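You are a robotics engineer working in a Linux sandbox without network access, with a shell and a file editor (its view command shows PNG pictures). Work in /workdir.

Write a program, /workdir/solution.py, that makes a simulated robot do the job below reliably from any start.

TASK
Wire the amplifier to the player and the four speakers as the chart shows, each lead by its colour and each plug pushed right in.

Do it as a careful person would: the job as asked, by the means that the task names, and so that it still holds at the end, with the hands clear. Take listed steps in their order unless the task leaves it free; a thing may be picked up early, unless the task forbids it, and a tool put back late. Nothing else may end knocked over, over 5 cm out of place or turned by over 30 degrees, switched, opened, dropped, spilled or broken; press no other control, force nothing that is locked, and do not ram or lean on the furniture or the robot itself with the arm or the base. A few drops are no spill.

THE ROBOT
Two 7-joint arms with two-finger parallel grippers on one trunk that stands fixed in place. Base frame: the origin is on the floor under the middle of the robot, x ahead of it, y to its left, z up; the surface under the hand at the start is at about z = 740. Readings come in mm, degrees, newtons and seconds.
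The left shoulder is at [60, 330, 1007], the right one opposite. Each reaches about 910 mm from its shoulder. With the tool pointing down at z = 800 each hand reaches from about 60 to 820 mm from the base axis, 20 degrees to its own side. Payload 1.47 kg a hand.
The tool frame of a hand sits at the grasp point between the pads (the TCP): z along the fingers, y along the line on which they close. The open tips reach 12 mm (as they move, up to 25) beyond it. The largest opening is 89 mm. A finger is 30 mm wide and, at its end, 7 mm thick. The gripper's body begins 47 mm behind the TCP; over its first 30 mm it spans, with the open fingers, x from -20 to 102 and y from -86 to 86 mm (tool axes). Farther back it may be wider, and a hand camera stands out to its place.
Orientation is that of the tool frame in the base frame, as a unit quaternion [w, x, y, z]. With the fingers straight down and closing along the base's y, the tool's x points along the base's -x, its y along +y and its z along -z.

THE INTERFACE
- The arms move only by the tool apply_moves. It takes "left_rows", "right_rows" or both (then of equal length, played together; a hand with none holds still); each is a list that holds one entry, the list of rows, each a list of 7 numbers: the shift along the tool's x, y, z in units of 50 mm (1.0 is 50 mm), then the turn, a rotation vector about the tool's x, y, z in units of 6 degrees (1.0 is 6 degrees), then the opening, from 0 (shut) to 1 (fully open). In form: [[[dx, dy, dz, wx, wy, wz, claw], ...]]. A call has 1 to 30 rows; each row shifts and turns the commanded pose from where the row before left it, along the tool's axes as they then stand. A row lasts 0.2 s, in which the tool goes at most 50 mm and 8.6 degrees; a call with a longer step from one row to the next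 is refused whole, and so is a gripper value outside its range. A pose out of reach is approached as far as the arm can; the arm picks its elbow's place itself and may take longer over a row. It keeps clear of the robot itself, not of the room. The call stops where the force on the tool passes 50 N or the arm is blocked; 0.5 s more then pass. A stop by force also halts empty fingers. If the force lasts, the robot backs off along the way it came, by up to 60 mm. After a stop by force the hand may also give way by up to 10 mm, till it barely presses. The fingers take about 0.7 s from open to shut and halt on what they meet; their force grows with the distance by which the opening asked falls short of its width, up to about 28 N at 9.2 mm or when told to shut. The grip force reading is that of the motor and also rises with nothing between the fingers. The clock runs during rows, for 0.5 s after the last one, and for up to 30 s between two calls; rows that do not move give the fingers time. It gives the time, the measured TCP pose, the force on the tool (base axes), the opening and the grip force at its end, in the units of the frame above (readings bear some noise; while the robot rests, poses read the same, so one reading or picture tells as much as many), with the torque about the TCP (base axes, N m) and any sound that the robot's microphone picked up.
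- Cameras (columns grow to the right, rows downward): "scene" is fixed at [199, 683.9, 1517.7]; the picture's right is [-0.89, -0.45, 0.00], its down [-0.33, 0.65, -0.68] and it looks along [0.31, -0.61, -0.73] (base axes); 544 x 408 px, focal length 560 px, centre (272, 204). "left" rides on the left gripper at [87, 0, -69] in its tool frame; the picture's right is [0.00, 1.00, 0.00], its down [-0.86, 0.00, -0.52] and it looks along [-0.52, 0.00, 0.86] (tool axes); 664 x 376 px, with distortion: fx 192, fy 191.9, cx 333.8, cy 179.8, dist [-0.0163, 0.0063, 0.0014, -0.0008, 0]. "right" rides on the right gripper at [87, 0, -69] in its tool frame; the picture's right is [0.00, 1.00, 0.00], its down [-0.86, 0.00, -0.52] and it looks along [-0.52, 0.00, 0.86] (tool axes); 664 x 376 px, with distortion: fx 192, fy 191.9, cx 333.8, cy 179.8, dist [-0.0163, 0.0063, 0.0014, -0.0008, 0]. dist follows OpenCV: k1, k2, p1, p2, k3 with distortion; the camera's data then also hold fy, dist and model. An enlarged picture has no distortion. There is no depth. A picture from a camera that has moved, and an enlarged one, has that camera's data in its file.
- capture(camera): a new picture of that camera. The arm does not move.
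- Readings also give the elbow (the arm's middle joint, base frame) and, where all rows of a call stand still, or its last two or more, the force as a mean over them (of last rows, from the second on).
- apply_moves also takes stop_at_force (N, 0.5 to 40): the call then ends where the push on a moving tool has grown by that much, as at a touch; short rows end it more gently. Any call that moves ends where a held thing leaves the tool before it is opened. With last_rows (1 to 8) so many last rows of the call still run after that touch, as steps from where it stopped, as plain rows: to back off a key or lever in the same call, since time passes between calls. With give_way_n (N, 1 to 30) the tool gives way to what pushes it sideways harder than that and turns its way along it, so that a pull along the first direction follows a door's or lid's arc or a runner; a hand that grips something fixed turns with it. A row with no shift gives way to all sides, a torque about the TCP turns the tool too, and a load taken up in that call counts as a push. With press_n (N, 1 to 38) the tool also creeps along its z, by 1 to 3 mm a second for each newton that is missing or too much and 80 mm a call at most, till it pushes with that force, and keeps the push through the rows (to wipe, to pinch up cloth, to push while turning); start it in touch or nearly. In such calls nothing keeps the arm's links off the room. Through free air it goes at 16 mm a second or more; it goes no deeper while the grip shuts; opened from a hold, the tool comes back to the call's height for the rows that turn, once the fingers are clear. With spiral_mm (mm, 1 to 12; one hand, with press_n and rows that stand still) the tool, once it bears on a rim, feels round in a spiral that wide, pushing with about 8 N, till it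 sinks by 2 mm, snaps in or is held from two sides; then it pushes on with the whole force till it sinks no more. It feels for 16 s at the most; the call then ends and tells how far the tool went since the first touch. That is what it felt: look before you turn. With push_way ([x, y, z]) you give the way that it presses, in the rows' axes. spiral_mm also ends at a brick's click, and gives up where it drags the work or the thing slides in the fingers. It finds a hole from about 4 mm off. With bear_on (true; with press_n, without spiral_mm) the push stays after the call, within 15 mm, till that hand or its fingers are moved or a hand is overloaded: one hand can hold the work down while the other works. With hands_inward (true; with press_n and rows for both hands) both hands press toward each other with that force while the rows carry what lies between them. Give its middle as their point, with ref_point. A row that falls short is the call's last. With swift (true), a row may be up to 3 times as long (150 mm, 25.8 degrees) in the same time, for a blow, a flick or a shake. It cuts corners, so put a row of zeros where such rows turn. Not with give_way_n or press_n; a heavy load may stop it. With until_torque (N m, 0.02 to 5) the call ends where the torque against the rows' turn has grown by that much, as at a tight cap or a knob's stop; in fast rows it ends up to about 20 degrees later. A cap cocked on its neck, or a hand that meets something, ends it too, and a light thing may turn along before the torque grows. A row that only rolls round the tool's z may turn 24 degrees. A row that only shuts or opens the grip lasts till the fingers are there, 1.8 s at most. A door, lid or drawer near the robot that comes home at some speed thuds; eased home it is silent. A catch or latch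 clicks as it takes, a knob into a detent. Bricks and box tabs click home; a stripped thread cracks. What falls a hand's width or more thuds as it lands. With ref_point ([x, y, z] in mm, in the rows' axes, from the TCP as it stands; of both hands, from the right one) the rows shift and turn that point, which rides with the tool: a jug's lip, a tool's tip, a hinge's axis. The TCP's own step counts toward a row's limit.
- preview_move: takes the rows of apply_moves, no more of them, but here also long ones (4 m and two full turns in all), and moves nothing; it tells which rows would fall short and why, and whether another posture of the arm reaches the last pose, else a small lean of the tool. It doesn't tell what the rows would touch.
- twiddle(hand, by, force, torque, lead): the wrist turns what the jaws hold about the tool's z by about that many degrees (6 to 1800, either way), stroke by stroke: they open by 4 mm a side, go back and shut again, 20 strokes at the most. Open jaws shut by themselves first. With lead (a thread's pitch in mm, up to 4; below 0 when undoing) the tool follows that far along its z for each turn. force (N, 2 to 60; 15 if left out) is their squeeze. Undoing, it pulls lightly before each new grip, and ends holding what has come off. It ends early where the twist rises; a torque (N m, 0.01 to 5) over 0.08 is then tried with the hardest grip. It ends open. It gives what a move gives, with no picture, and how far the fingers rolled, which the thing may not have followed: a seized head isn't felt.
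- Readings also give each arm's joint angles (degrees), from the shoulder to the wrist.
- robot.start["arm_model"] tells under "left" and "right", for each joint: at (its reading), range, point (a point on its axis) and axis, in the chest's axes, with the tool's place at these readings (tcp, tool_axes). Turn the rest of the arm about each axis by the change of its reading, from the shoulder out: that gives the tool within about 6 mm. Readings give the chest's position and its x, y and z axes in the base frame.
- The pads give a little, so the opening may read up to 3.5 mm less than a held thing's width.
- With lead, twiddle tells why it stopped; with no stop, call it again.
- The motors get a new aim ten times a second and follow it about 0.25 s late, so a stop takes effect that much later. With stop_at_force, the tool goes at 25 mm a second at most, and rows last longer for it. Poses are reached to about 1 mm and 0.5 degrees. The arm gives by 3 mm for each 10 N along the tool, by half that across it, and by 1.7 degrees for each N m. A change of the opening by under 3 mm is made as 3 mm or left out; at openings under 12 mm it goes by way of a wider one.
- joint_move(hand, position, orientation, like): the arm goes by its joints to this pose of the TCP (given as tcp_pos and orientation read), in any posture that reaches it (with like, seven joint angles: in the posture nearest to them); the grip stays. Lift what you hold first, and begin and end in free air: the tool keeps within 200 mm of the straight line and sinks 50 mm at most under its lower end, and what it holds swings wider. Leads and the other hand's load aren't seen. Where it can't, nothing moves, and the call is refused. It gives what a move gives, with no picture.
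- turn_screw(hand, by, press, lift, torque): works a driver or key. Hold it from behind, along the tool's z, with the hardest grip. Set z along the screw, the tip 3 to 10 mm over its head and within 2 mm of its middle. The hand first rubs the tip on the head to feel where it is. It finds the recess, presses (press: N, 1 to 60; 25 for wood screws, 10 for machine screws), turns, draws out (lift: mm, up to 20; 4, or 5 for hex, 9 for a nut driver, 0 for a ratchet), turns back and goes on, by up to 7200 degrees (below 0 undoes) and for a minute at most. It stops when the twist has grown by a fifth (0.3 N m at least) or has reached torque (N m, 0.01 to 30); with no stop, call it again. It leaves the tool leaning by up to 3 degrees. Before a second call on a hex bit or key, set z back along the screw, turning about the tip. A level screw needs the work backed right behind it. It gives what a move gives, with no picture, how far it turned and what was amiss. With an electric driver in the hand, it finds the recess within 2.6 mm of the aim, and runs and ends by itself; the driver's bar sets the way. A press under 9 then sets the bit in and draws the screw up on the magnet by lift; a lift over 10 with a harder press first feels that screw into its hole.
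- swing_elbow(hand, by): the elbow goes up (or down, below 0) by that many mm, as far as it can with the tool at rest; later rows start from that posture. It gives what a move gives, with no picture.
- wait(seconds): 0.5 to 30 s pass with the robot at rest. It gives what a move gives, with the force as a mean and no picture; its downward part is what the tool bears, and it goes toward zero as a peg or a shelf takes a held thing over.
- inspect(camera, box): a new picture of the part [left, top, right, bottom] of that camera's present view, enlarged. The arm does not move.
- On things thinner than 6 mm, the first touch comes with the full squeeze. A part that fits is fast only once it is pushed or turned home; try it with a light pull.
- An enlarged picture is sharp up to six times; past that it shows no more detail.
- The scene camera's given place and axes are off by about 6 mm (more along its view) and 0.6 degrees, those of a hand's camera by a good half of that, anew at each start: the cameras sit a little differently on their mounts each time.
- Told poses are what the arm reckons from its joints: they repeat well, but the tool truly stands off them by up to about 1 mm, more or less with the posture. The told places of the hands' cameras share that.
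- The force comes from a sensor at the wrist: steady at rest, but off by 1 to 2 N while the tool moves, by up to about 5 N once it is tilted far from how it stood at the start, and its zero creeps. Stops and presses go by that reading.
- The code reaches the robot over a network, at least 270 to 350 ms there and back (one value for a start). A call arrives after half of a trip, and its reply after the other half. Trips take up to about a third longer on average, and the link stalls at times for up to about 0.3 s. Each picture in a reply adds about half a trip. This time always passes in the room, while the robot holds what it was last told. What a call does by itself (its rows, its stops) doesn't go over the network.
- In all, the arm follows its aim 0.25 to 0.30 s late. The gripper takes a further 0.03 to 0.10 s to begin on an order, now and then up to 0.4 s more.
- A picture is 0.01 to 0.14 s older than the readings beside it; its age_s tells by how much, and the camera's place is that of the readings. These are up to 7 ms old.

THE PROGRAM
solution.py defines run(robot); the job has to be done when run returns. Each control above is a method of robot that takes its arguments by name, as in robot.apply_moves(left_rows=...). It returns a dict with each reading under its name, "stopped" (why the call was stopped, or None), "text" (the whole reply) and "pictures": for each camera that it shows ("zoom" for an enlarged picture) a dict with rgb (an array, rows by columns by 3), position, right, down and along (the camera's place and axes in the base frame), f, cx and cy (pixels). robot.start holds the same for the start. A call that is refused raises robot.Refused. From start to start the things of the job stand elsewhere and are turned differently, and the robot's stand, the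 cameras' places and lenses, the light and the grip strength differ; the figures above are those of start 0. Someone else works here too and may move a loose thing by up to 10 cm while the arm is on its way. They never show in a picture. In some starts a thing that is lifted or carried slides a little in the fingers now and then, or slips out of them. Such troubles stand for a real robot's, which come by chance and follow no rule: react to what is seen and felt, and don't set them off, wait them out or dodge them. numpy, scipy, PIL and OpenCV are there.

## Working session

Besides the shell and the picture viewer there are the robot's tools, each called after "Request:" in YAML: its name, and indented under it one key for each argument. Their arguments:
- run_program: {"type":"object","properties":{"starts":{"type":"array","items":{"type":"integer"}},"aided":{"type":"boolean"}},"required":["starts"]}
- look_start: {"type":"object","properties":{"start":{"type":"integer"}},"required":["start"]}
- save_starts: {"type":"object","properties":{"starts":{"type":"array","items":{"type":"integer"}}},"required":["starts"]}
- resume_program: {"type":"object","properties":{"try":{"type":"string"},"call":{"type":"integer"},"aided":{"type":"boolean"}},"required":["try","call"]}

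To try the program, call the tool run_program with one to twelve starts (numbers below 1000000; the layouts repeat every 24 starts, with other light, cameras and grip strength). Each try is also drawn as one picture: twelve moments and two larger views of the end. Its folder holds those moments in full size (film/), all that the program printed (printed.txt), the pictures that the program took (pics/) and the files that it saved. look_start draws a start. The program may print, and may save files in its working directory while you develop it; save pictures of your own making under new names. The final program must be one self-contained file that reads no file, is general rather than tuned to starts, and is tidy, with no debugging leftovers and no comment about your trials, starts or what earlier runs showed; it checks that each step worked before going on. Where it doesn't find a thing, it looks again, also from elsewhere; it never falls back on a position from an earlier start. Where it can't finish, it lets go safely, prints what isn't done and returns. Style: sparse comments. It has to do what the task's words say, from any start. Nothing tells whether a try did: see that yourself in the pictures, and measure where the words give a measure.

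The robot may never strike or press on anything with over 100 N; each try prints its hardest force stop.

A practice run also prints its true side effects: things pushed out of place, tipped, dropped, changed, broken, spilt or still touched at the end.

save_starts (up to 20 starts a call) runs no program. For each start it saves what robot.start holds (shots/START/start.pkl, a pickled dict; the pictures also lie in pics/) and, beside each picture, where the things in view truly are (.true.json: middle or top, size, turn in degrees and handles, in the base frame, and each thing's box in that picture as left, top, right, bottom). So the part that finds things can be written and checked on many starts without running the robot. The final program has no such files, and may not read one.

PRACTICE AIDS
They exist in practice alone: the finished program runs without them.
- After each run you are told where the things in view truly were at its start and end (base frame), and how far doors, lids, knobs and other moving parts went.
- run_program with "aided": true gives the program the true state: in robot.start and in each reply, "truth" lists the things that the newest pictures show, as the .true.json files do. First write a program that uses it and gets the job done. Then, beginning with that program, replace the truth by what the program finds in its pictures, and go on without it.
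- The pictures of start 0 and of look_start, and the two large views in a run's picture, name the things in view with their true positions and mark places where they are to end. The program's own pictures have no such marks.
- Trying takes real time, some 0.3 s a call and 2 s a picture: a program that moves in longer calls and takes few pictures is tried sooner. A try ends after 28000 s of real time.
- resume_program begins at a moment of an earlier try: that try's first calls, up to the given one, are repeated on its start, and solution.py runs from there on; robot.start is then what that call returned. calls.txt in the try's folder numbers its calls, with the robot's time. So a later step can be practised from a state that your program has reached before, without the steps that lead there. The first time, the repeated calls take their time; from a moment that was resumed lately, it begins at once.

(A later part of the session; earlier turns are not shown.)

View /workdir/tmp/m0.png

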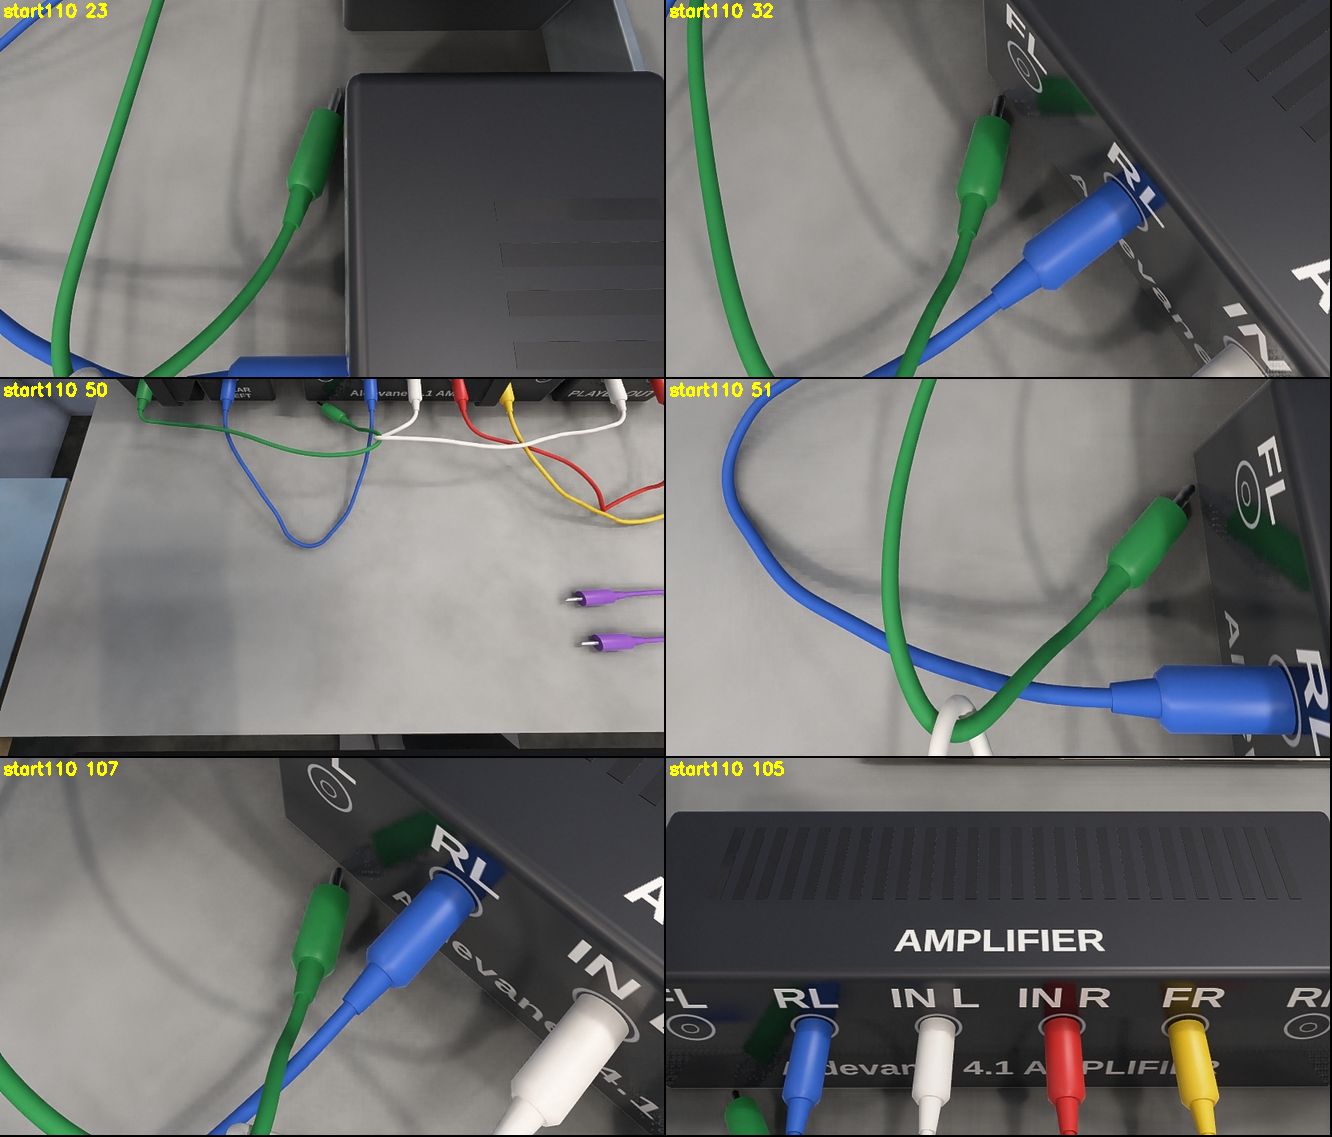

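```bash
cd /workdir && ls && cp -r src src_v7 && ./build.sh && wc -l solution.py && python -c "import ast;ast.parse(open('solution.py').read())" && cat build.sh && cat src/b_hand.py
```

```text
build.sh
pics
runs
shots
solution.py
src
src_v1
src_v2
src_v3
src_v4
src_v5
src_v6
start0
tmp
1618 solution.py
1618 solution.py
#!/bin/bash
cd /workdir
if [ "$1" = final ]; then cat src/a_vision.py src/b_hand.py src/c_job.py | grep -v '# DBG$' > solution.py
else cat src/a_vision.py src/b_hand.py src/c_job.py src/z_dbg.py $1 > solution.py; fi
python -c "import ast;ast.parse(open('solution.py').read())" && wc -l solution.py


# ------------------------------------------------------------------- hands

FULL_OPENING = 88.9
HOVER_Z = TABLE + 138


class Setback(Exception):
    """A step did not work; the caller lets go, looks again and tries anew."""


class Snag(Setback):
    """A move was cut short."""


def tool_frame(yaw, pitch=0.0, roll=0.0):
    """Fingers down, the camera behind; a held plug points along yaw and pitch."""
    return Rotation.from_euler("ZYX", [yaw, -pitch, roll], degrees=True).as_matrix() * [-1, 1, -1]


def finger_reach(opening):
    """How far the fingertips stand beyond the TCP."""
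    return np.sqrt(55 ** 2 - (opening / 2 - 9) ** 2) - 30


@lru_cache(None)
def hand_outline(opening):
    """Points on the outside of the fingers, their links, the body and the camera, in the tool frame."""
    finger, link = opening / 2 + 13, 52.5 + 0.41 * opening
    parts = [box((-16, 0, 16), (-finger, finger), (20, -15)), box((-25, 0, 25), (-50, 0, 50), [-45]),
             box([-57], (-18, 18), [-80]), box((80, 112), (-22, 22), [-58])]
    parts += [box((-10, 10), (-y, y), [z]) for y, z in np.linspace((finger, -18), (link, -37), 7)]
    return np.vstack(parts)


class Hand:
    """One arm. Its yaw is not wrapped, as the wrist has a little under one turn of travel."""

    def __init__(self, robot, side):
        self.robot, self.side, self.sign = robot, side, 1 if side == "left" else -1
        self.reply = robot.start
        self.shoulder = np.add(robot.start["chest position"], robot.start["arm_model"][side]["point"][0])
        self.lens = robot.start["pictures"][side]
        self.mount = (self.frame.T @ (self.lens["position"] - self.pos),
                      self.frame.T @ np.array([self.lens[k] for k in ("right", "down", "along")]).T)
        self.shift, self.skew, self.cast = np.zeros(3), (0, 0, 0), (1, 1, 1)
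        self.opening, self.idle_force = FULL_OPENING, self.reading("ft_force")
        self.unreached = []
        self.resume()

    def reading(self, name):
        return np.array(self.reply[f"{self.side}_{name}"])

    @property
    def pos(self):
        return self.reading("tcp_pos")

    @property
    def frame(self):
        return Rotation.from_quat(np.roll(self.reading("orientation"), -1)).as_matrix()

    @property
    def width(self):
        return float(self.reading("grip_width"))

    def resume(self):
        """Go on from where the tool really is."""
        self.aim, self.aim_frame = self.pos, self.frame
        rough = self.bearing(self.pos) + self.sign * (self.reading("joint angles")[6] + 180)
        yaw, dip, self.roll = Rotation.from_matrix(self.frame * [-1, 1, -1]).as_euler("ZYX", degrees=True)
        self.yaw, self.pitch = rough + wrap(yaw - rough), -dip

    def bearing(self, pos):
        return np.degrees(np.arctan2(pos[1] - self.shoulder[1], pos[0] - self.shoulder[0]))

    def wrist(self, pos, yaw):
        """The last joint's angle at this pose, were the elbow straight up."""
        return self.sign * (yaw - self.bearing(pos)) - 180

    def strain(self, pos, yaw):
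        """0 for an easy pose, 1 at the limit of the arm's stretch or of its wrist."""
        reach = np.linalg.norm((pos - self.shoulder)[:2])
        stretch = max((reach - 560) / 130, min((265 - reach) / 100, 0.6), 0)
        refusals = sum(np.linalg.norm((pos - p)[:2]) < 60 and abs(yaw - a) < 90 for p, a in self.unreached)
        return stretch + max(abs(self.wrist(pos, yaw)) - 180, 0) / 33 + 0.6 * refusals

    def settle(self):
        """Rows are steps from the last aim, which is not told: keep its estimate near the readings."""
        miss = self.pos - self.aim
        turn = Rotation.from_matrix(self.aim_frame.T @ self.frame).as_rotvec()
        self.aim = self.aim + miss * (1.0 if np.linalg.norm(miss) > 2 else 0.4)
        share = 1.0 if np.degrees(np.linalg.norm(turn)) > 1 else 0.3
        self.aim_frame = self.aim_frame @ Rotation.from_rotvec(share * turn).as_matrix()

    def play(self, rows, **options):
        """Run rows; False if they were cut short."""
        for first in range(0, len(rows), 30):
            self.reply = self.robot.apply_moves(**{f"{self.side}_rows": [rows[first:first + 30]]}, **options)
            trace(self, rows, options)  # DBG
            if "out of reach" in self.reply["text"]:
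                self.unreached.append((self.aim, self.yaw))
            cut_short = bool(self.reply["stopped"]) or "out of reach" in self.reply["text"]
            if cut_short or "press_n" in options:
                self.resume()
                return not cut_short
        if np.any(np.array(rows)[:, :6]) and np.linalg.norm(self.reading("ft_force")) < 3:
            self.settle()
        return True

    def move(self, pos=None, yaw=None, pitch=None, roll=None, opening=None, step=45.0, **options):
        """Go in a straight line, step mm a row. False if the move was cut short."""
        pos = self.aim if pos is None else np.array(pos, float)
        present = self.yaw, self.pitch, self.roll
        angles = np.array([old if new is None else new for old, new in zip(present, (yaw, pitch, roll))])
        self.opening = self.opening if opening is None else opening
        turn = angles - present
        count = int(max(1, np.ceil(np.linalg.norm(pos - self.aim) / step), np.ceil(np.linalg.norm(turn) / 7)))
        rows, shift, frame = [], (pos - self.aim) / count, self.aim_frame
        for i in range(count - 1, -1, -1):
            ahead = tool_frame(*(angles - turn * i / count))
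            spin = Rotation.from_matrix(frame.T @ ahead).as_rotvec(degrees=True)
            rows.append(np.r_[frame.T @ shift / 50, spin / 6, self.opening / FULL_OPENING].tolist())
            frame = ahead
        self.aim, self.aim_frame, (self.yaw, self.pitch, self.roll) = pos, frame, angles
        return self.play(rows, **options)

    def go(self, *target, **options):
        if not self.move(*target, **options):
            raise Snag(f"the {self.side} hand was held up")

    def feel(self, *target, force=3.5, **options):
        """A slow move that ends at a touch: for all moves among the things."""
        self.go(*target, step=5, stop_at_force=force, **options)

    def stay(self, rows=1, opening=None, **options):
        self.opening = self.opening if opening is None else opening
        return self.play([[0.0] * 6 + [self.opening / FULL_OPENING]] * rows, **options)

    def give_slack(self):
        """Go a little way with whatever pulls on the hand."""
        pull = (self.reading("ft_force") - self.idle_force) * (1, 1, 0)
        self.move(self.aim + 18 * pull / max(np.linalg.norm(pull), 0.8), step=5, stop_at_force=4)

    def withdraw(self):
        """Rise from among the things. A cable caught on a finger drops off when slack, or as the fingers spread."""
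        if self.aim[2] > HOVER_Z - 4:
            return
        for opening in (35, 50, 70, FULL_OPENING, FULL_OPENING):
            if self.move([*self.aim[:2], HOVER_Z], step=5, stop_at_force=2.5):
                break
            note("CAUGHT", self.pos, self.reading("ft_force") - self.idle_force)  # DBG
            self.give_slack()
            self.stay(opening=max(opening, self.opening))

    def trails_lead(self):
        """Whether a lead hangs on a finger: it then moves as the fingers spread."""
        views = []
        for opening in (24, FULL_OPENING):
            if abs(self.width - opening) > 14:
                self.stay(opening=opening)
            views.append(self.look(self.pos + box((-50, 40), (-75, 75), [45]) @ self.frame.T))
            for side in (1, -1):
                finger = box((-18, 18), (self.width / 2 - 2, self.width / 2 + 14), (28, -30))
                link = box((-18, 18), (self.width / 2 + 42,), (-20, -50))
                views[-1].hide(self.pos + np.vstack([finger, link]) * (1, side, 1) @ self.frame.T)
        note("stirred", 1000 * stirred(*views))  # DBG
        return stirred(*views) > 0.004

    def leave(self):
        """Withdraw after letting go, and put back down a lead that comes along."""
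        low = self.aim[2]
        self.withdraw()
        for tries in range(5):
            if not self.trails_lead():
                return
            if tries:
                self.give_slack()
                self.stay(opening=36)
                self.move([*self.aim[:2], low + 3], step=5, stop_at_force=2.5)
                self.withdraw()

    def set_posture(self, pos, yaw):
        """Well back from the things, lean the elbow the way that gives the wrist more travel.
        This also keeps the shoulder's first and third joints out of line."""
        lean = 1 if self.sign * yaw > 180 else -1
        joints = self.reading("joint angles")
        if abs(yaw - self.yaw) < 140 and lean * joints[1] < -20 and 25 < joints[2] < 140 and joints[0] > -160:
            return
        station = np.array([360, np.clip(pos[1], *(self.shoulder[1] + (-300, 300))), TABLE + 230])
        yaw = self.easy_yaw(station, yaw)
        self.move([min(self.aim[0], 420), self.aim[1], max(self.aim[2], TABLE + 210)], pitch=0, roll=0)
        like = [-self.sign * self.bearing(station) - 80, -40 * lean, 80, 135, 40 * lean, 65,
                self.wrist(station, yaw) - 28 * lean]
        try:
            self.reply = self.robot.joint_move(
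                hand=self.side, position=station.tolist(), like=[float(v) for v in like],
                orientation=np.roll(Rotation.from_matrix(tool_frame(yaw)).as_quat(), 1).tolist())
        except self.robot.Refused as refusal:
            note("REFUSED", refusal)  # DBG
            self.go(station, yaw, 0, 0)
        self.resume()
        trace(self, [], "JM")  # DBG

    def travel(self, pos, yaw, pitch=0.0, opening=None):
        """Take the empty hand over the tops of the things to a pose."""
        self.withdraw()
        self.set_posture(pos, yaw)
        self.go(pos, yaw, pitch, 0, opening)
        self.idle_force = self.reading("ft_force")

    def easy_yaw(self, pos, yaw):
        """The nearest yaw that leaves the wrist off its stops."""
        middle = self.bearing(pos) + 180 * self.sign
        return float(np.clip(yaw, middle - 188, middle + 188))

    def forward_yaw(self, pos):
        """An easy yaw that faces the devices."""
        options = [self.easy_yaw(pos, turn) for turn in (0, 360 * self.sign)]
        return min(options, key=lambda yaw: max(abs(wrap(yaw)), 22) + abs(yaw - self.yaw) / 100)

    def park(self):
        pos = self.shoulder + [310, 150 * self.sign, 30]
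        if np.linalg.norm(self.aim - pos) > 40:
            self.withdraw()
            self.move(pos, self.easy_yaw(pos, self.yaw), 0, 0)

    def picture(self, points):
        """An enlarged picture that takes in these points."""
        seen = ((np.array(points) - self.pos) @ self.frame - self.mount[0] - self.shift) @ self.mount[1]
        uv = self.lens["f"] * seen[:, :2] / np.maximum(seen[:, 2:], 20) + (self.lens["cx"], self.lens["cy"])
        whole = np.array(self.lens["rgb"].shape[1::-1])
        uv = np.clip(uv, 0, whole)
        size = whole * np.clip((np.ptp(uv, axis=0) / whole).max(), 1 / 6, 1)
        corner = np.clip((uv.min(0) + uv.max(0) - size) / 2, 0, whole - size)
        return self.robot.inspect(camera=self.side, box=[int(v) for v in (*corner, *(corner + size))])["pictures"]["zoom"]

    def look(self, points):
        picture = self.picture(points)
        keep(self, picture)  # DBG
        return View(picture, self.frame @ self.shift, self.skew, self.cast)

    def calibrate(self):
        """Find the camera's true place from the open fingers, seen against the table."""
        fits = []
        for x, y in ((335, 130), (310, 220), (350, 40), (290, 100), (370, 180)):
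            pos = np.array([x, y * self.sign + 60, TABLE + 165])
            self.travel(pos, self.forward_yaw(pos), -26, FULL_OPENING)
            around = self.pos + box((-28, 28), (-62, 62), (0, 18)) @ self.frame.T
            fits.append(fit_camera(self.picture(around), self.pos, self.frame, self.width))
            note("calibrated", self.side, fits[-1])  # DBG
            if fits[-1][3] > 0.25:
                break
        self.shift, self.skew, self.cast, _ = max(fits, key=lambda fit: fit[3])

    def between_fingers(self, view):
        """A test of whether points show through the gap between the fingers."""
        eye, frame, pos, half = (view.origin - self.pos) @ self.frame, self.frame, self.pos, self.width / 2

        def visible(points):
            sight = (points - pos) @ frame - eye
            return np.abs(eye[1] + sight[..., 1] * (-15 - eye[0]) / sight[..., 0]) < half - 0.8
        return visible
```

Request:
run_program:
  starts: [108,110,115,118,119,120,121,122,123,124,125,126]

```text
start 108: the program ran to its end; ended at 1499 s after 730 calls; force stops 0; side effects: none; picture: runs/033_start108/film.png
truly, at the start (base frame, mm): white audio lead middle [322.0, 318.0, 743.0]; white jack plug middle [354.0, 224.0, 746.0], turned -171.0 degrees; white jack plug middle [318.0, 219.0, 746.0], turned -171.0 degrees; red audio lead middle [447.0, 39.0, 743.0]; red jack plug middle [457.0, 139.0, 746.0], turned 6.0 degrees; red jack plug middle [422.0, 135.0, 746.0], turned -174.0 degrees; green audio lead middle [261.0, 423.0, 743.0]; green jack plug middle [284.0, 327.0, 746.0], turned -177.0 degrees; green jack plug middle [248.0, 325.0, 746.0], turned -177.0 degrees; blue audio lead middle [402.0, 435.0, 743.0]; blue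 jack plug middle [422.0, 338.0, 746.0], turned -177.0 degrees; blue jack plug middle [386.0, 337.0, 746.0], turned -177.0 degrees; yellow audio lead middle [243.0, 98.0, 742.0]; yellow jack plug middle [276.0, 205.0, 746.0], turned 168.0 degrees; yellow jack plug middle [240.0, 210.0, 746.0], turned 173.0 degrees; purple audio lead middle [318.0, 18.0, 742.0]
truly, at the end (base frame, mm): white audio lead middle [405.0, 134.0, 778.0]; white jack plug middle [474.0, 257.0, 785.0], turned 102.0 degrees; white jack plug middle [474.0, 47.0, 785.0], turned -90.0 degrees; red audio lead middle [399.0, 110.0, 767.0]; red jack plug middle [474.0, 215.0, 785.0], turned 92.0 degrees; red jack plug middle [474.0, 3.0, 785.0], turned -93.0 degrees; green audio lead middle [391.0, 433.0, 770.0]; green jack plug middle [474.0, 523.0, 785.0], turned 117.0 degrees; green jack plug middle [474.0, 342.0, 785.0], turned -91.0 degrees; blue audio lead middle [385.0, 365.0, 764.0]; blue jack plug middle [474.0, 429.0, 785.0], turned -128.0 degrees; blue jack plug middle [474.0, 300.0, 785.0], turned -91.0 degrees; yellow audio lead middle [389.0, 47.0, 764.0]; yellow jack plug middle [474.0, -78.0, 785.0], turned 85.0 degrees; yellow jack plug middle [474.0, 173.0, 785.0], turned -89.0 degrees; purple audio lead middle [416.0, -21.0, 781.0]

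start 110: the program ran to its end; ended at 1758 s after 798 calls; force stops 0; side effects: none; picture: runs/033_start110/film.png
truly, at the start (base frame, mm): white audio lead middle [319.0, 192.0, 745.0]; white jack plug middle [348.0, 94.0, 746.0], turned -172.0 degrees; white jack plug middle [304.0, 94.0, 746.0], turned -164.0 degrees; red audio lead middle [397.0, -46.0, 744.0]; red jack plug middle [430.0, 46.0, 746.0], turned 163.0 degrees; red jack plug middle [396.0, 56.0, 746.0], turned 163.0 degrees; green audio lead middle [300.0, 196.0, 744.0]; green jack plug middle [265.0, 102.0, 746.0], turned -34.0 degrees; green jack plug middle [233.0, 125.0, 746.0], turned -30.0 degrees; blue audio lead middle [434.0, 255.0, 743.0]; blue jack plug middle [419.0, 156.0, 746.0], turned 152.0 degrees; blue jack plug middle [387.0, 173.0, 746.0], turned -28.0 degrees; yellow audio lead middle [391.0, -173.0, 742.0]; yellow jack plug middle [364.0, -64.0, 746.0], turned 22.0 degrees; yellow jack plug middle [331.0, -78.0, 746.0], turned -157.0 degrees; purple audio lead middle [279.0, -111.0, 742.0]
truly, at the end (base frame, mm): white audio lead middle [434.0, 111.0, 786.0]; white jack plug middle [474.0, 173.0, 785.0], turned -92.0 degrees; white jack plug middle [473.0, -26.0, 785.0], turned -94.0 degrees; red audio lead middle [397.0, 33.0, 763.0]; red jack plug middle [472.0, -70.0, 785.0], turned 87.0 degrees; red jack plug middle [474.0, 130.0, 785.0], turned 90.0 degrees; green audio lead middle [434.0, 303.0, 784.0]; green jack plug middle [473.0, 424.0, 785.0], turned 90.0 degrees; green jack plug middle [474.0, 256.0, 785.0], turned 91.0 degrees; blue audio lead middle [385.0, 269.0, 764.0]; blue jack plug middle [474.0, 333.0, 785.0],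 turned 98.0 degrees; blue jack plug middle [474.0, 215.0, 785.0], turned -92.0 degrees; yellow audio lead middle [423.0, -52.0, 776.0]; yellow jack plug middle [474.0, -182.0, 785.0], turned -90.0 degrees; yellow jack plug middle [474.0, 88.0, 785.0], turned -89.0 degrees; purple audio lead middle [393.0, -114.0, 764.0]

start 115: the program ran to its end; ended at 3605 s after 1813 calls; force stops 0; side effects: none; picture: runs/033_start115/film.png
truly, at the start (base frame, mm): white audio lead middle [433.0, 240.0, 743.0]; white jack plug middle [453.0, 142.0, 746.0], turned -179.0 degrees; white jack plug middle [417.0, 142.0, 746.0], turned -179.0 degrees; red audio lead middle [533.0, -60.0, 743.0]; red jack plug middle [529.0, 42.0, 746.0], turned 30.0 degrees; red jack plug middle [498.0, 24.0, 746.0], turned -150.0 degrees; green audio lead middle [320.0, 242.0, 743.0]; green jack plug middle [369.0, 156.0, 746.0], turned -161.0 degrees; green jack plug middle [335.0, 144.0, 746.0], turned -161.0 degrees; blue audio lead middle [536.0, 305.0, 743.0]; blue jack plug middle [540.0, 207.0, 746.0], turned 173.0 degrees; blue jack plug middle [504.0, 212.0, 746.0], turned 173.0 degrees; yellow audio lead middle [420.0, -150.0, 745.0]; yellow jack plug middle [441.0, -41.0, 746.0], turned -3.0 degrees; yellow jack plug middle [412.0, -37.0, 746.0], turned -6.0 degrees; purple audio lead middle [406.0, -54.0, 742.0]
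truly, at the end (base frame, mm): white audio lead middle [496.0, 61.0, 770.0]; white jack plug middle [574.0, 166.0, 785.0], turned 100.0 degrees; white jack plug middle [574.0, -44.0, 785.0], turned -92.0 degrees; red audio lead middle [510.0, 18.0, 773.0]; red jack plug middle [574.0, 125.0, 785.0], turned -90.0 degrees; red jack plug middle [573.0, -88.0, 785.0], turned 83.0 degrees; green audio lead middle [491.0, 339.0, 765.0]; green jack plug middle [574.0, 424.0, 785.0], turned -94.0 degrees; green jack plug middle [574.0, 251.0, 785.0], turned -92.0 degrees; blue audio lead middle [494.0, 272.0, 768.0]; blue jack plug middle [574.0, 209.0, 785.0], turned -91.0 degrees; blue jack plug middle [574.0, 335.0, 785.0], turned -90.0 degrees; yellow audio lead middle [385.0, -175.0, 746.0]; yellow jack plug middle [272.0, -169.0, 629.0], turned 160.0 degrees; yellow jack plug middle [574.0, -169.0, 785.0], turned 92.0 degrees; purple audio lead middle [489.0, -119.0, 773.0]

start 118: the program ran to its end; ended at 1479 s after 653 calls; force stops 0; side effects: none; picture: runs/033_start118/film.png
truly, at the start (base frame, mm): white audio lead middle [431.0, 200.0, 743.0]; white jack plug middle [449.0, 102.0, 746.0], turned 180.0 degrees; white jack plug middle [413.0, 103.0, 746.0], turned 180.0 degrees; red audio lead middle [532.0, -151.0, 743.0]; red jack plug middle [531.0, -51.0, 746.0], turned 11.0 degrees; red jack plug middle [495.0, -58.0, 746.0], turned -168.0 degrees; green audio lead middle [351.0, 302.0, 743.0]; green jack plug middle [363.0, 204.0, 746.0], turned 176.0 degrees; green jack plug middle [327.0, 206.0, 746.0], turned 176.0 degrees; blue audio lead middle [542.0, 171.0, 743.0]; blue jack plug middle [532.0, 72.0, 746.0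], turned 158.0 degrees; blue jack plug middle [498.0, 85.0, 746.0], turned -23.0 degrees; yellow audio lead middle [395.0, -3.0, 742.0]; yellow jack plug middle [369.0, 107.0, 746.0], turned 22.0 degrees; yellow jack plug middle [336.0, 93.0, 746.0], turned -157.0 degrees; purple audio lead middle [392.0, -220.0, 742.0]
truly, at the end (base frame, mm): white audio lead middle [502.0, 62.0, 783.0]; white jack plug middle [574.0, 171.0, 785.0], turned -89.0 degrees; white jack plug middle [574.0, -46.0, 785.0], turned -90.0 degrees; red audio lead middle [507.0, 19.0, 770.0]; red jack plug middle [574.0, 129.0, 785.0], turned -89.0 degrees; red jack plug middle [574.0, -90.0, 785.0], turned -90.0 degrees; green audio lead middle [490.0, 341.0, 765.0]; green jack plug middle [574.0, 425.0, 785.0], turned 153.0 degrees; green jack plug middle [574.0, 255.0, 785.0], turned -92.0 degrees; blue audio lead middle [493.0, 275.0, 765.0]; blue jack plug middle [574.0, 213.0, 785.0], turned -91.0 degrees; blue jack plug middle [574.0, 333.0, 785.0], turned -91.0 degrees; yellow audio lead middle [494.0, -47.0, 765.0]; yellow jack plug middle [574.0, -180.0, 785.0], turned -80.0 degrees; yellow jack plug middle [574.0, 87.0, 785.0], turned -89.0 degrees; purple audio lead middle [493.0, -113.0, 767.0]

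start 119: the program ran to its end; ended at 1434 s after 671 calls; force stops 0; side effects: none; picture: runs/033_start119/film.png
truly, at the start (base frame, mm): white audio lead middle [438.0, 260.0, 743.0]; white jack plug middle [447.0, 161.0, 746.0], turned 175.0 degrees; white jack plug middle [411.0, 165.0, 746.0], turned 174.0 degrees; red audio lead middle [498.0, -103.0, 743.0]; red jack plug middle [529.0, -8.0, 746.0], turned -8.0 degrees; red jack plug middle [493.0, -3.0, 746.0], turned 173.0 degrees; green audio lead middle [377.0, 274.0, 743.0]; green jack plug middle [367.0, 176.0, 746.0], turned 164.0 degrees; green jack plug middle [333.0, 186.0, 746.0], turned 164.0 degrees; blue audio lead middle [506.0, 181.0, 743.0]; blue jack plug middle [543.0, 89.0, 746.0], turned -167.0 degrees; blue jack plug middle [508.0, 82.0, 746.0], turned -167.0 degrees; yellow audio lead middle [458.0, -24.0, 742.0]; yellow jack plug middle [464.0, 90.0, 746.0], turned 18.0 degrees; yellow jack plug middle [430.0, 79.0, 746.0], turned -162.0 degrees; purple audio lead middle [361.0, -171.0, 742.0]
truly, at the end (base frame, mm): white audio lead middle [499.0, 61.0, 766.0]; white jack plug middle [574.0, 166.0, 785.0], turned -106.0 degrees; white jack plug middle [574.0, -46.0, 785.0], turned -92.0 degrees; red audio lead middle [501.0, 15.0, 763.0]; red jack plug middle [574.0, -89.0, 785.0], turned 88.0 degrees; red jack plug middle [574.0, 124.0, 785.0], turned -89.0 degrees; green audio lead middle [489.0, 335.0, 767.0]; green jack plug middle [574.0, 417.0, 785.0], turned -91.0 degrees; green jack plug middle [574.0, 250.0, 785.0], turned -92.0 degrees; blue audio lead middle [494.0, 265.0, 765.0]; blue jack plug middle [574.0, 208.0, 785.0],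 turned -91.0 degrees; blue jack plug middle [574.0, 321.0, 785.0], turned -90.0 degrees; yellow audio lead middle [493.0, -49.0, 761.0]; yellow jack plug middle [574.0, -180.0, 785.0], turned 89.0 degrees; yellow jack plug middle [574.0, 82.0, 785.0], turned -80.0 degrees; purple audio lead middle [490.0, -116.0, 764.0]

start 120: the program ran to its end; ended at 1128 s after 515 calls; force stops 0; side effects: none; picture: runs/033_start120/film.png
truly, at the start (base frame, mm): white audio lead middle [344.0, 271.0, 743.0]; white jack plug middle [361.0, 181.0, 746.0], turned 170.0 degrees; white jack plug middle [320.0, 167.0, 746.0], turned -2.0 degrees; red audio lead middle [380.0, -115.0, 743.0]; red jack plug middle [420.0, -23.0, 746.0], turned -14.0 degrees; red jack plug middle [385.0, -15.0, 746.0], turned 167.0 degrees; green audio lead middle [307.0, 281.0, 744.0]; green jack plug middle [279.0, 187.0, 746.0], turned 154.0 degrees; green jack plug middle [247.0, 203.0, 746.0], turned 152.0 degrees; blue audio lead middle [388.0, 181.0, 743.0]; blue jack plug middle [387.0, 83.0, 746.0], turned 171.0 degrees; blue jack plug middle [351.0, 89.0, 746.0], turned -9.0 degrees; yellow audio lead middle [261.0, 5.0, 744.0]; yellow jack plug middle [273.0, 114.0, 746.0], turned -177.0 degrees; yellow jack plug middle [237.0, 114.0, 746.0], turned -1.0 degrees; purple audio lead middle [292.0, -102.0, 742.0]
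truly, at the end (base frame, mm): white audio lead middle [395.0, 58.0, 769.0]; white jack plug middle [474.0, 158.0, 785.0], turned -98.0 degrees; white jack plug middle [474.0, -44.0, 785.0], turned -91.0 degrees; red audio lead middle [396.0, 13.0, 764.0]; red jack plug middle [474.0, -88.0, 785.0], turned 1.0 degrees; red jack plug middle [474.0, 116.0, 785.0], turned -89.0 degrees; green audio lead middle [390.0, 337.0, 780.0]; green jack plug middle [474.0, 432.0, 785.0], turned 91.0 degrees; green jack plug middle [474.0, 243.0, 785.0], turned -91.0 degrees; blue audio lead middle [386.0, 273.0, 769.0]; blue jack plug middle [473.0, 322.0, 785.0], turned -170.0 degrees; blue jack plug middle [474.0, 201.0, 785.0], turned -90.0 degrees; yellow audio lead middle [389.0, -54.0, 762.0]; yellow jack plug middle [474.0, -179.0, 785.0], turned 88.0 degrees; yellow jack plug middle [474.0, 74.0, 785.0], turned -89.0 degrees; purple audio lead middle [390.0, -125.0, 766.0]

start 121: the program ran to its end; ended at 1909 s after 869 calls; force stops 0; side effects: none; picture: runs/033_start121/film.png
truly, at the start (base frame, mm): white audio lead middle [308.0, 300.0, 744.0]; white jack plug middle [351.0, 212.0, 746.0], turned 16.0 degrees; white jack plug middle [325.0, 201.0, 746.0], turned -4.0 degrees; red audio lead middle [423.0, -34.0, 743.0]; red jack plug middle [437.0, 65.0, 746.0], turned 2.0 degrees; red jack plug middle [401.0, 64.0, 746.0], turned -177.0 degrees; green audio lead middle [309.0, 220.0, 743.0]; green jack plug middle [340.0, 128.0, 746.0], turned 6.0 degrees; green jack plug middle [305.0, 121.0, 746.0], turned 11.0 degrees; blue audio lead middle [430.0, 242.0, 743.0]; blue jack plug middle [434.0, 144.0, 746.0], turned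 173.0 degrees; blue jack plug middle [399.0, 149.0, 746.0], turned 173.0 degrees; yellow audio lead middle [304.0, -76.0, 745.0]; yellow jack plug middle [359.0, 27.0, 746.0], turned 159.0 degrees; yellow jack plug middle [328.0, 28.0, 746.0], turned 159.0 degrees; purple audio lead middle [266.0, -16.0, 742.0]
truly, at the end (base frame, mm): white audio lead middle [400.0, 60.0, 770.0]; white jack plug middle [474.0, -41.0, 785.0], turned -91.0 degrees; white jack plug middle [474.0, 155.0, 785.0], turned -90.0 degrees; red audio lead middle [399.0, 14.0, 769.0]; red jack plug middle [474.0, 113.0, 785.0], turned -90.0 degrees; red jack plug middle [474.0, -85.0, 785.0], turned -90.0 degrees; green audio lead middle [394.0, 335.0, 766.0]; green jack plug middle [474.0, 427.0, 785.0], turned -105.0 degrees; green jack plug middle [474.0, 240.0, 785.0], turned -91.0 degrees; blue audio lead middle [394.0, 264.0, 768.0]; blue jack plug middle [473.0, 198.0, 785.0], turned -91.0 degrees; blue jack plug middle [474.0, 329.0, 785.0], turned -91.0 degrees; yellow audio lead middle [399.0, -51.0, 770.0]; yellow jack plug middle [474.0, 71.0, 785.0], turned -89.0 degrees; yellow jack plug middle [474.0, -174.0, 785.0], turned 79.0 degrees; purple audio lead middle [388.0, -125.0, 765.0]

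start 122: the program ran to its end; ended at 1199 s after 567 calls; force stops 0; side effects: none; picture: runs/033_start122/film.png
truly, at the start (base frame, mm): white audio lead middle [369.0, 265.0, 743.0]; white jack plug middle [397.0, 169.0, 746.0], turned -174.0 degrees; white jack plug middle [361.0, 166.0, 746.0], turned -174.0 degrees; red audio lead middle [470.0, -68.0, 743.0]; red jack plug middle [500.0, 28.0, 746.0], turned -7.0 degrees; red jack plug middle [464.0, 32.0, 746.0], turned 174.0 degrees; green audio lead middle [298.0, 313.0, 743.0]; green jack plug middle [316.0, 216.0, 746.0], turned -180.0 degrees; green jack plug middle [280.0, 216.0, 746.0], turned -180.0 degrees; blue audio lead middle [413.0, 197.0, 743.0]; blue jack plug middle [448.0, 116.0, 746.0], turned -148.0 degrees; blue jack plug middle [418.0, 97.0, 746.0], turned 32.0 degrees; yellow audio lead middle [412.0, -114.0, 742.0]; yellow jack plug middle [425.0, -2.0, 746.0], turned 2.0 degrees; yellow jack plug middle [389.0, -4.0, 746.0], turned -177.0 degrees; purple audio lead middle [269.0, -87.0, 742.0]
truly, at the end (base frame, mm): white audio lead middle [448.0, 54.0, 767.0]; white jack plug middle [524.0, 160.0, 785.0], turned 97.0 degrees; white jack plug middle [524.0, -50.0, 785.0], turned -92.0 degrees; red audio lead middle [466.0, 12.0, 775.0]; red jack plug middle [524.0, -94.0, 785.0], turned 91.0 degrees; red jack plug middle [524.0, 118.0, 785.0], turned 92.0 degrees; green audio lead middle [442.0, 338.0, 769.0]; green jack plug middle [524.0, 430.0, 785.0], turned 94.0 degrees; green jack plug middle [524.0, 244.0, 785.0], turned -91.0 degrees; blue audio lead middle [439.0, 279.0, 766.0]; blue jack plug middle [524.0, 328.0, 785.0], turned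 95.0 degrees; blue jack plug middle [524.0, 202.0, 785.0], turned -91.0 degrees; yellow audio lead middle [443.0, -55.0, 764.0]; yellow jack plug middle [524.0, -184.0, 785.0], turned -84.0 degrees; yellow jack plug middle [524.0, 76.0, 785.0], turned -89.0 degrees; purple audio lead middle [439.0, -122.0, 766.0]

start 123: the program ran to its end; ended at 1169 s after 544 calls; force stops 0; side effects: none; picture: runs/033_start123/film.png
truly, at the start (base frame, mm): white audio lead middle [317.0, 182.0, 743.0]; white jack plug middle [348.0, 87.0, 746.0], turned -172.0 degrees; white jack plug middle [312.0, 83.0, 746.0], turned -172.0 degrees; red audio lead middle [366.0, -54.0, 744.0]; red jack plug middle [426.0, 19.0, 746.0], turned -20.0 degrees; red jack plug middle [396.0, 47.0, 746.0], turned -27.0 degrees; green audio lead middle [233.0, 221.0, 743.0]; green jack plug middle [255.0, 125.0, 746.0], turned -177.0 degrees; green jack plug middle [219.0, 123.0, 746.0], turned -177.0 degrees; blue audio lead middle [388.0, 285.0, 743.0]; blue jack plug middle [410.0, 189.0, 746.0], turned -176.0 degrees; blue jack plug middle [374.0, 188.0, 746.0], turned -176.0 degrees; yellow audio lead middle [338.0, -103.0, 743.0]; yellow jack plug middle [353.0, 9.0, 746.0], turned -42.0 degrees; yellow jack plug middle [319.0, 7.0, 746.0], turned 2.0 degrees; purple audio lead middle [269.0, -186.0, 742.0]
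truly, at the end (base frame, mm): white audio lead middle [396.0, 59.0, 768.0]; white jack plug middle [474.0, 162.0, 785.0], turned -94.0 degrees; white jack plug middle [474.0, -45.0, 785.0], turned -91.0 degrees; red audio lead middle [397.0, 15.0, 763.0]; red jack plug middle [474.0, -88.0, 785.0], turned 74.0 degrees; red jack plug middle [474.0, 120.0, 785.0], turned -89.0 degrees; green audio lead middle [390.0, 337.0, 770.0]; green jack plug middle [474.0, 425.0, 785.0], turned -96.0 degrees; green jack plug middle [474.0, 246.0, 785.0], turned -91.0 degrees; blue audio lead middle [384.0, 264.0, 764.0]; blue jack plug middle [474.0, 322.0, 785.0], turned -94.0 degrees; blue jack plug middle [474.0, 204.0, 785.0], turned -91.0 degrees; yellow audio lead middle [424.0, -60.0, 776.0]; yellow jack plug middle [474.0, -179.0, 785.0], turned -90.0 degrees; yellow jack plug middle [474.0, 78.0, 785.0], turned -89.0 degrees; purple audio lead middle [389.0, -119.0, 765.0]

start 124: the program ran to its end; ended at 1452 s after 703 calls; force stops 0; side effects: none; picture: runs/033_start124/film.png
truly, at the start (base frame, mm): white audio lead middle [458.0, 347.0, 743.0]; white jack plug middle [443.0, 247.0, 746.0], turned 146.0 degrees; white jack plug middle [413.0, 267.0, 746.0], turned 147.0 degrees; red audio lead middle [487.0, -136.0, 743.0]; red jack plug middle [519.0, -41.0, 746.0], turned -9.0 degrees; red jack plug middle [484.0, -36.0, 746.0], turned 172.0 degrees; green audio lead middle [393.0, 297.0, 743.0]; green jack plug middle [382.0, 198.0, 746.0], turned 161.0 degrees; green jack plug middle [348.0, 210.0, 746.0], turned 160.0 degrees; blue audio lead middle [525.0, 179.0, 743.0]; blue jack plug middle [522.0, 80.0, 746.0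], turned 169.0 degrees; blue jack plug middle [487.0, 88.0, 746.0], turned 169.0 degrees; yellow audio lead middle [391.0, 7.0, 742.0]; yellow jack plug middle [421.0, 115.0, 746.0], turned -7.0 degrees; yellow jack plug middle [386.0, 119.0, 746.0], turned 174.0 degrees; purple audio lead middle [417.0, -89.0, 743.0]
truly, at the end (base frame, mm): white audio lead middle [522.0, 30.0, 782.0]; white jack plug middle [574.0, 155.0, 785.0], turned 90.0 degrees; white jack plug middle [574.0, -42.0, 785.0], turned -93.0 degrees; red audio lead middle [492.0, 10.0, 770.0]; red jack plug middle [573.0, -85.0, 785.0], turned -93.0 degrees; red jack plug middle [573.0, 114.0, 785.0], turned -88.0 degrees; green audio lead middle [490.0, 330.0, 771.0]; green jack plug middle [574.0, 421.0, 785.0], turned -178.0 degrees; green jack plug middle [574.0, 240.0, 785.0], turned -91.0 degrees; blue audio lead middle [487.0, 269.0, 767.0]; blue jack plug middle [574.0, 330.0, 785.0], turned -90.0 degrees; blue jack plug middle [574.0, 198.0, 785.0], turned -91.0 degrees; yellow audio lead middle [519.0, -45.0, 784.0]; yellow jack plug middle [574.0, -173.0, 785.0], turned 79.0 degrees; yellow jack plug middle [574.0, 72.0, 785.0], turned -89.0 degrees; purple audio lead middle [518.0, -106.0, 780.0]

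start 125: the program ran to its end; ended at 1324 s after 598 calls; force stops 0; side effects: none; picture: runs/033_start125/film.png
truly, at the start (base frame, mm): white audio lead middle [400.0, 264.0, 743.0]; white jack plug middle [407.0, 165.0, 746.0], turned 174.0 degrees; white jack plug middle [371.0, 169.0, 746.0], turned 174.0 degrees; red audio lead middle [442.0, -58.0, 744.0]; red jack plug middle [487.0, 32.0, 746.0], turned -17.0 degrees; red jack plug middle [452.0, 42.0, 746.0], turned -15.0 degrees; green audio lead middle [248.0, 293.0, 740.0]; green jack plug middle [320.0, 226.0, 746.0], turned -143.0 degrees; green jack plug middle [291.0, 204.0, 746.0], turned -142.0 degrees; blue audio lead middle [467.0, 291.0, 743.0]; blue jack plug middle [498.0, 197.0, 746.0], turned -171.0 degrees; blue jack plug middle [462.0, 192.0, 746.0], turned -171.0 degrees; yellow audio lead middle [395.0, -75.0, 743.0]; yellow jack plug middle [403.0, 36.0, 746.0], turned 2.0 degrees; yellow jack plug middle [369.0, 36.0, 746.0], turned 5.0 degrees; purple audio lead middle [254.0, -37.0, 740.0]
truly, at the end (base frame, mm): white audio lead middle [448.0, 58.0, 764.0]; white jack plug middle [524.0, 161.0, 785.0], turned 103.0 degrees; white jack plug middle [524.0, -46.0, 785.0], turned -91.0 degrees; red audio lead middle [462.0, 16.0, 768.0]; red jack plug middle [524.0, 119.0, 785.0], turned -91.0 degrees; red jack plug middle [524.0, -90.0, 785.0], turned -92.0 degrees; green audio lead middle [439.0, 336.0, 775.0]; green jack plug middle [524.0, 424.0, 785.0], turned -90.0 degrees; green jack plug middle [524.0, 245.0, 785.0], turned -91.0 degrees; blue audio lead middle [444.0, 265.0, 769.0]; blue jack plug middle [524.0, 323.0, 785.0],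 turned -89.0 degrees; blue jack plug middle [524.0, 203.0, 785.0], turned -90.0 degrees; yellow audio lead middle [486.0, -57.0, 782.0]; yellow jack plug middle [524.0, 76.0, 785.0], turned 91.0 degrees; yellow jack plug middle [524.0, -174.0, 785.0], turned -92.0 degrees; purple audio lead middle [436.0, -117.0, 763.0]

start 126: the program ran to its end; ended at 1181 s after 541 calls; force stops 0; side effects: none; picture: runs/033_start126/film.png
truly, at the start (base frame, mm): white audio lead middle [327.0, 331.0, 743.0]; white jack plug middle [349.0, 234.0, 746.0], turned -178.0 degrees; white jack plug middle [313.0, 233.0, 746.0], turned -177.0 degrees; red audio lead middle [393.0, -138.0, 743.0]; red jack plug middle [433.0, -46.0, 746.0], turned -14.0 degrees; red jack plug middle [398.0, -38.0, 746.0], turned 167.0 degrees; green audio lead middle [280.0, 212.0, 743.0]; green jack plug middle [323.0, 123.0, 746.0], turned -165.0 degrees; green jack plug middle [288.0, 114.0, 746.0], turned -165.0 degrees; blue audio lead middle [375.0, 182.0, 743.0]; blue jack plug middle [417.0, 104.0, 746.0], turned -143.0 degrees; blue jack plug middle [389.0, 83.0, 746.0], turned 37.0 degrees; yellow audio lead middle [334.0, -169.0, 742.0]; yellow jack plug middle [361.0, -60.0, 746.0], turned -5.0 degrees; yellow jack plug middle [325.0, -56.0, 746.0], turned 176.0 degrees; purple audio lead middle [265.0, -128.0, 742.0]
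truly, at the end (base frame, mm): white audio lead middle [403.0, 60.0, 770.0]; white jack plug middle [474.0, -44.0, 785.0], turned -92.0 degrees; white jack plug middle [474.0, 160.0, 785.0], turned -90.0 degrees; red audio lead middle [396.0, 16.0, 768.0]; red jack plug middle [474.0, 118.0, 785.0], turned 91.0 degrees; red jack plug middle [473.0, -88.0, 785.0], turned -92.0 degrees; green audio lead middle [391.0, 336.0, 769.0]; green jack plug middle [474.0, 425.0, 785.0], turned -93.0 degrees; green jack plug middle [474.0, 244.0, 785.0], turned -92.0 degrees; blue audio lead middle [388.0, 278.0, 764.0]; blue jack plug middle [474.0, 330.0, 785.0], turned -92.0 degrees; blue jack plug middle [474.0, 202.0, 785.0], turned -91.0 degrees; yellow audio lead middle [389.0, -51.0, 764.0]; yellow jack plug middle [474.0, -176.0, 785.0], turned -83.0 degrees; yellow jack plug middle [474.0, 76.0, 785.0], turned -89.0 degrees; purple audio lead middle [386.0, -118.0, 765.0]
```

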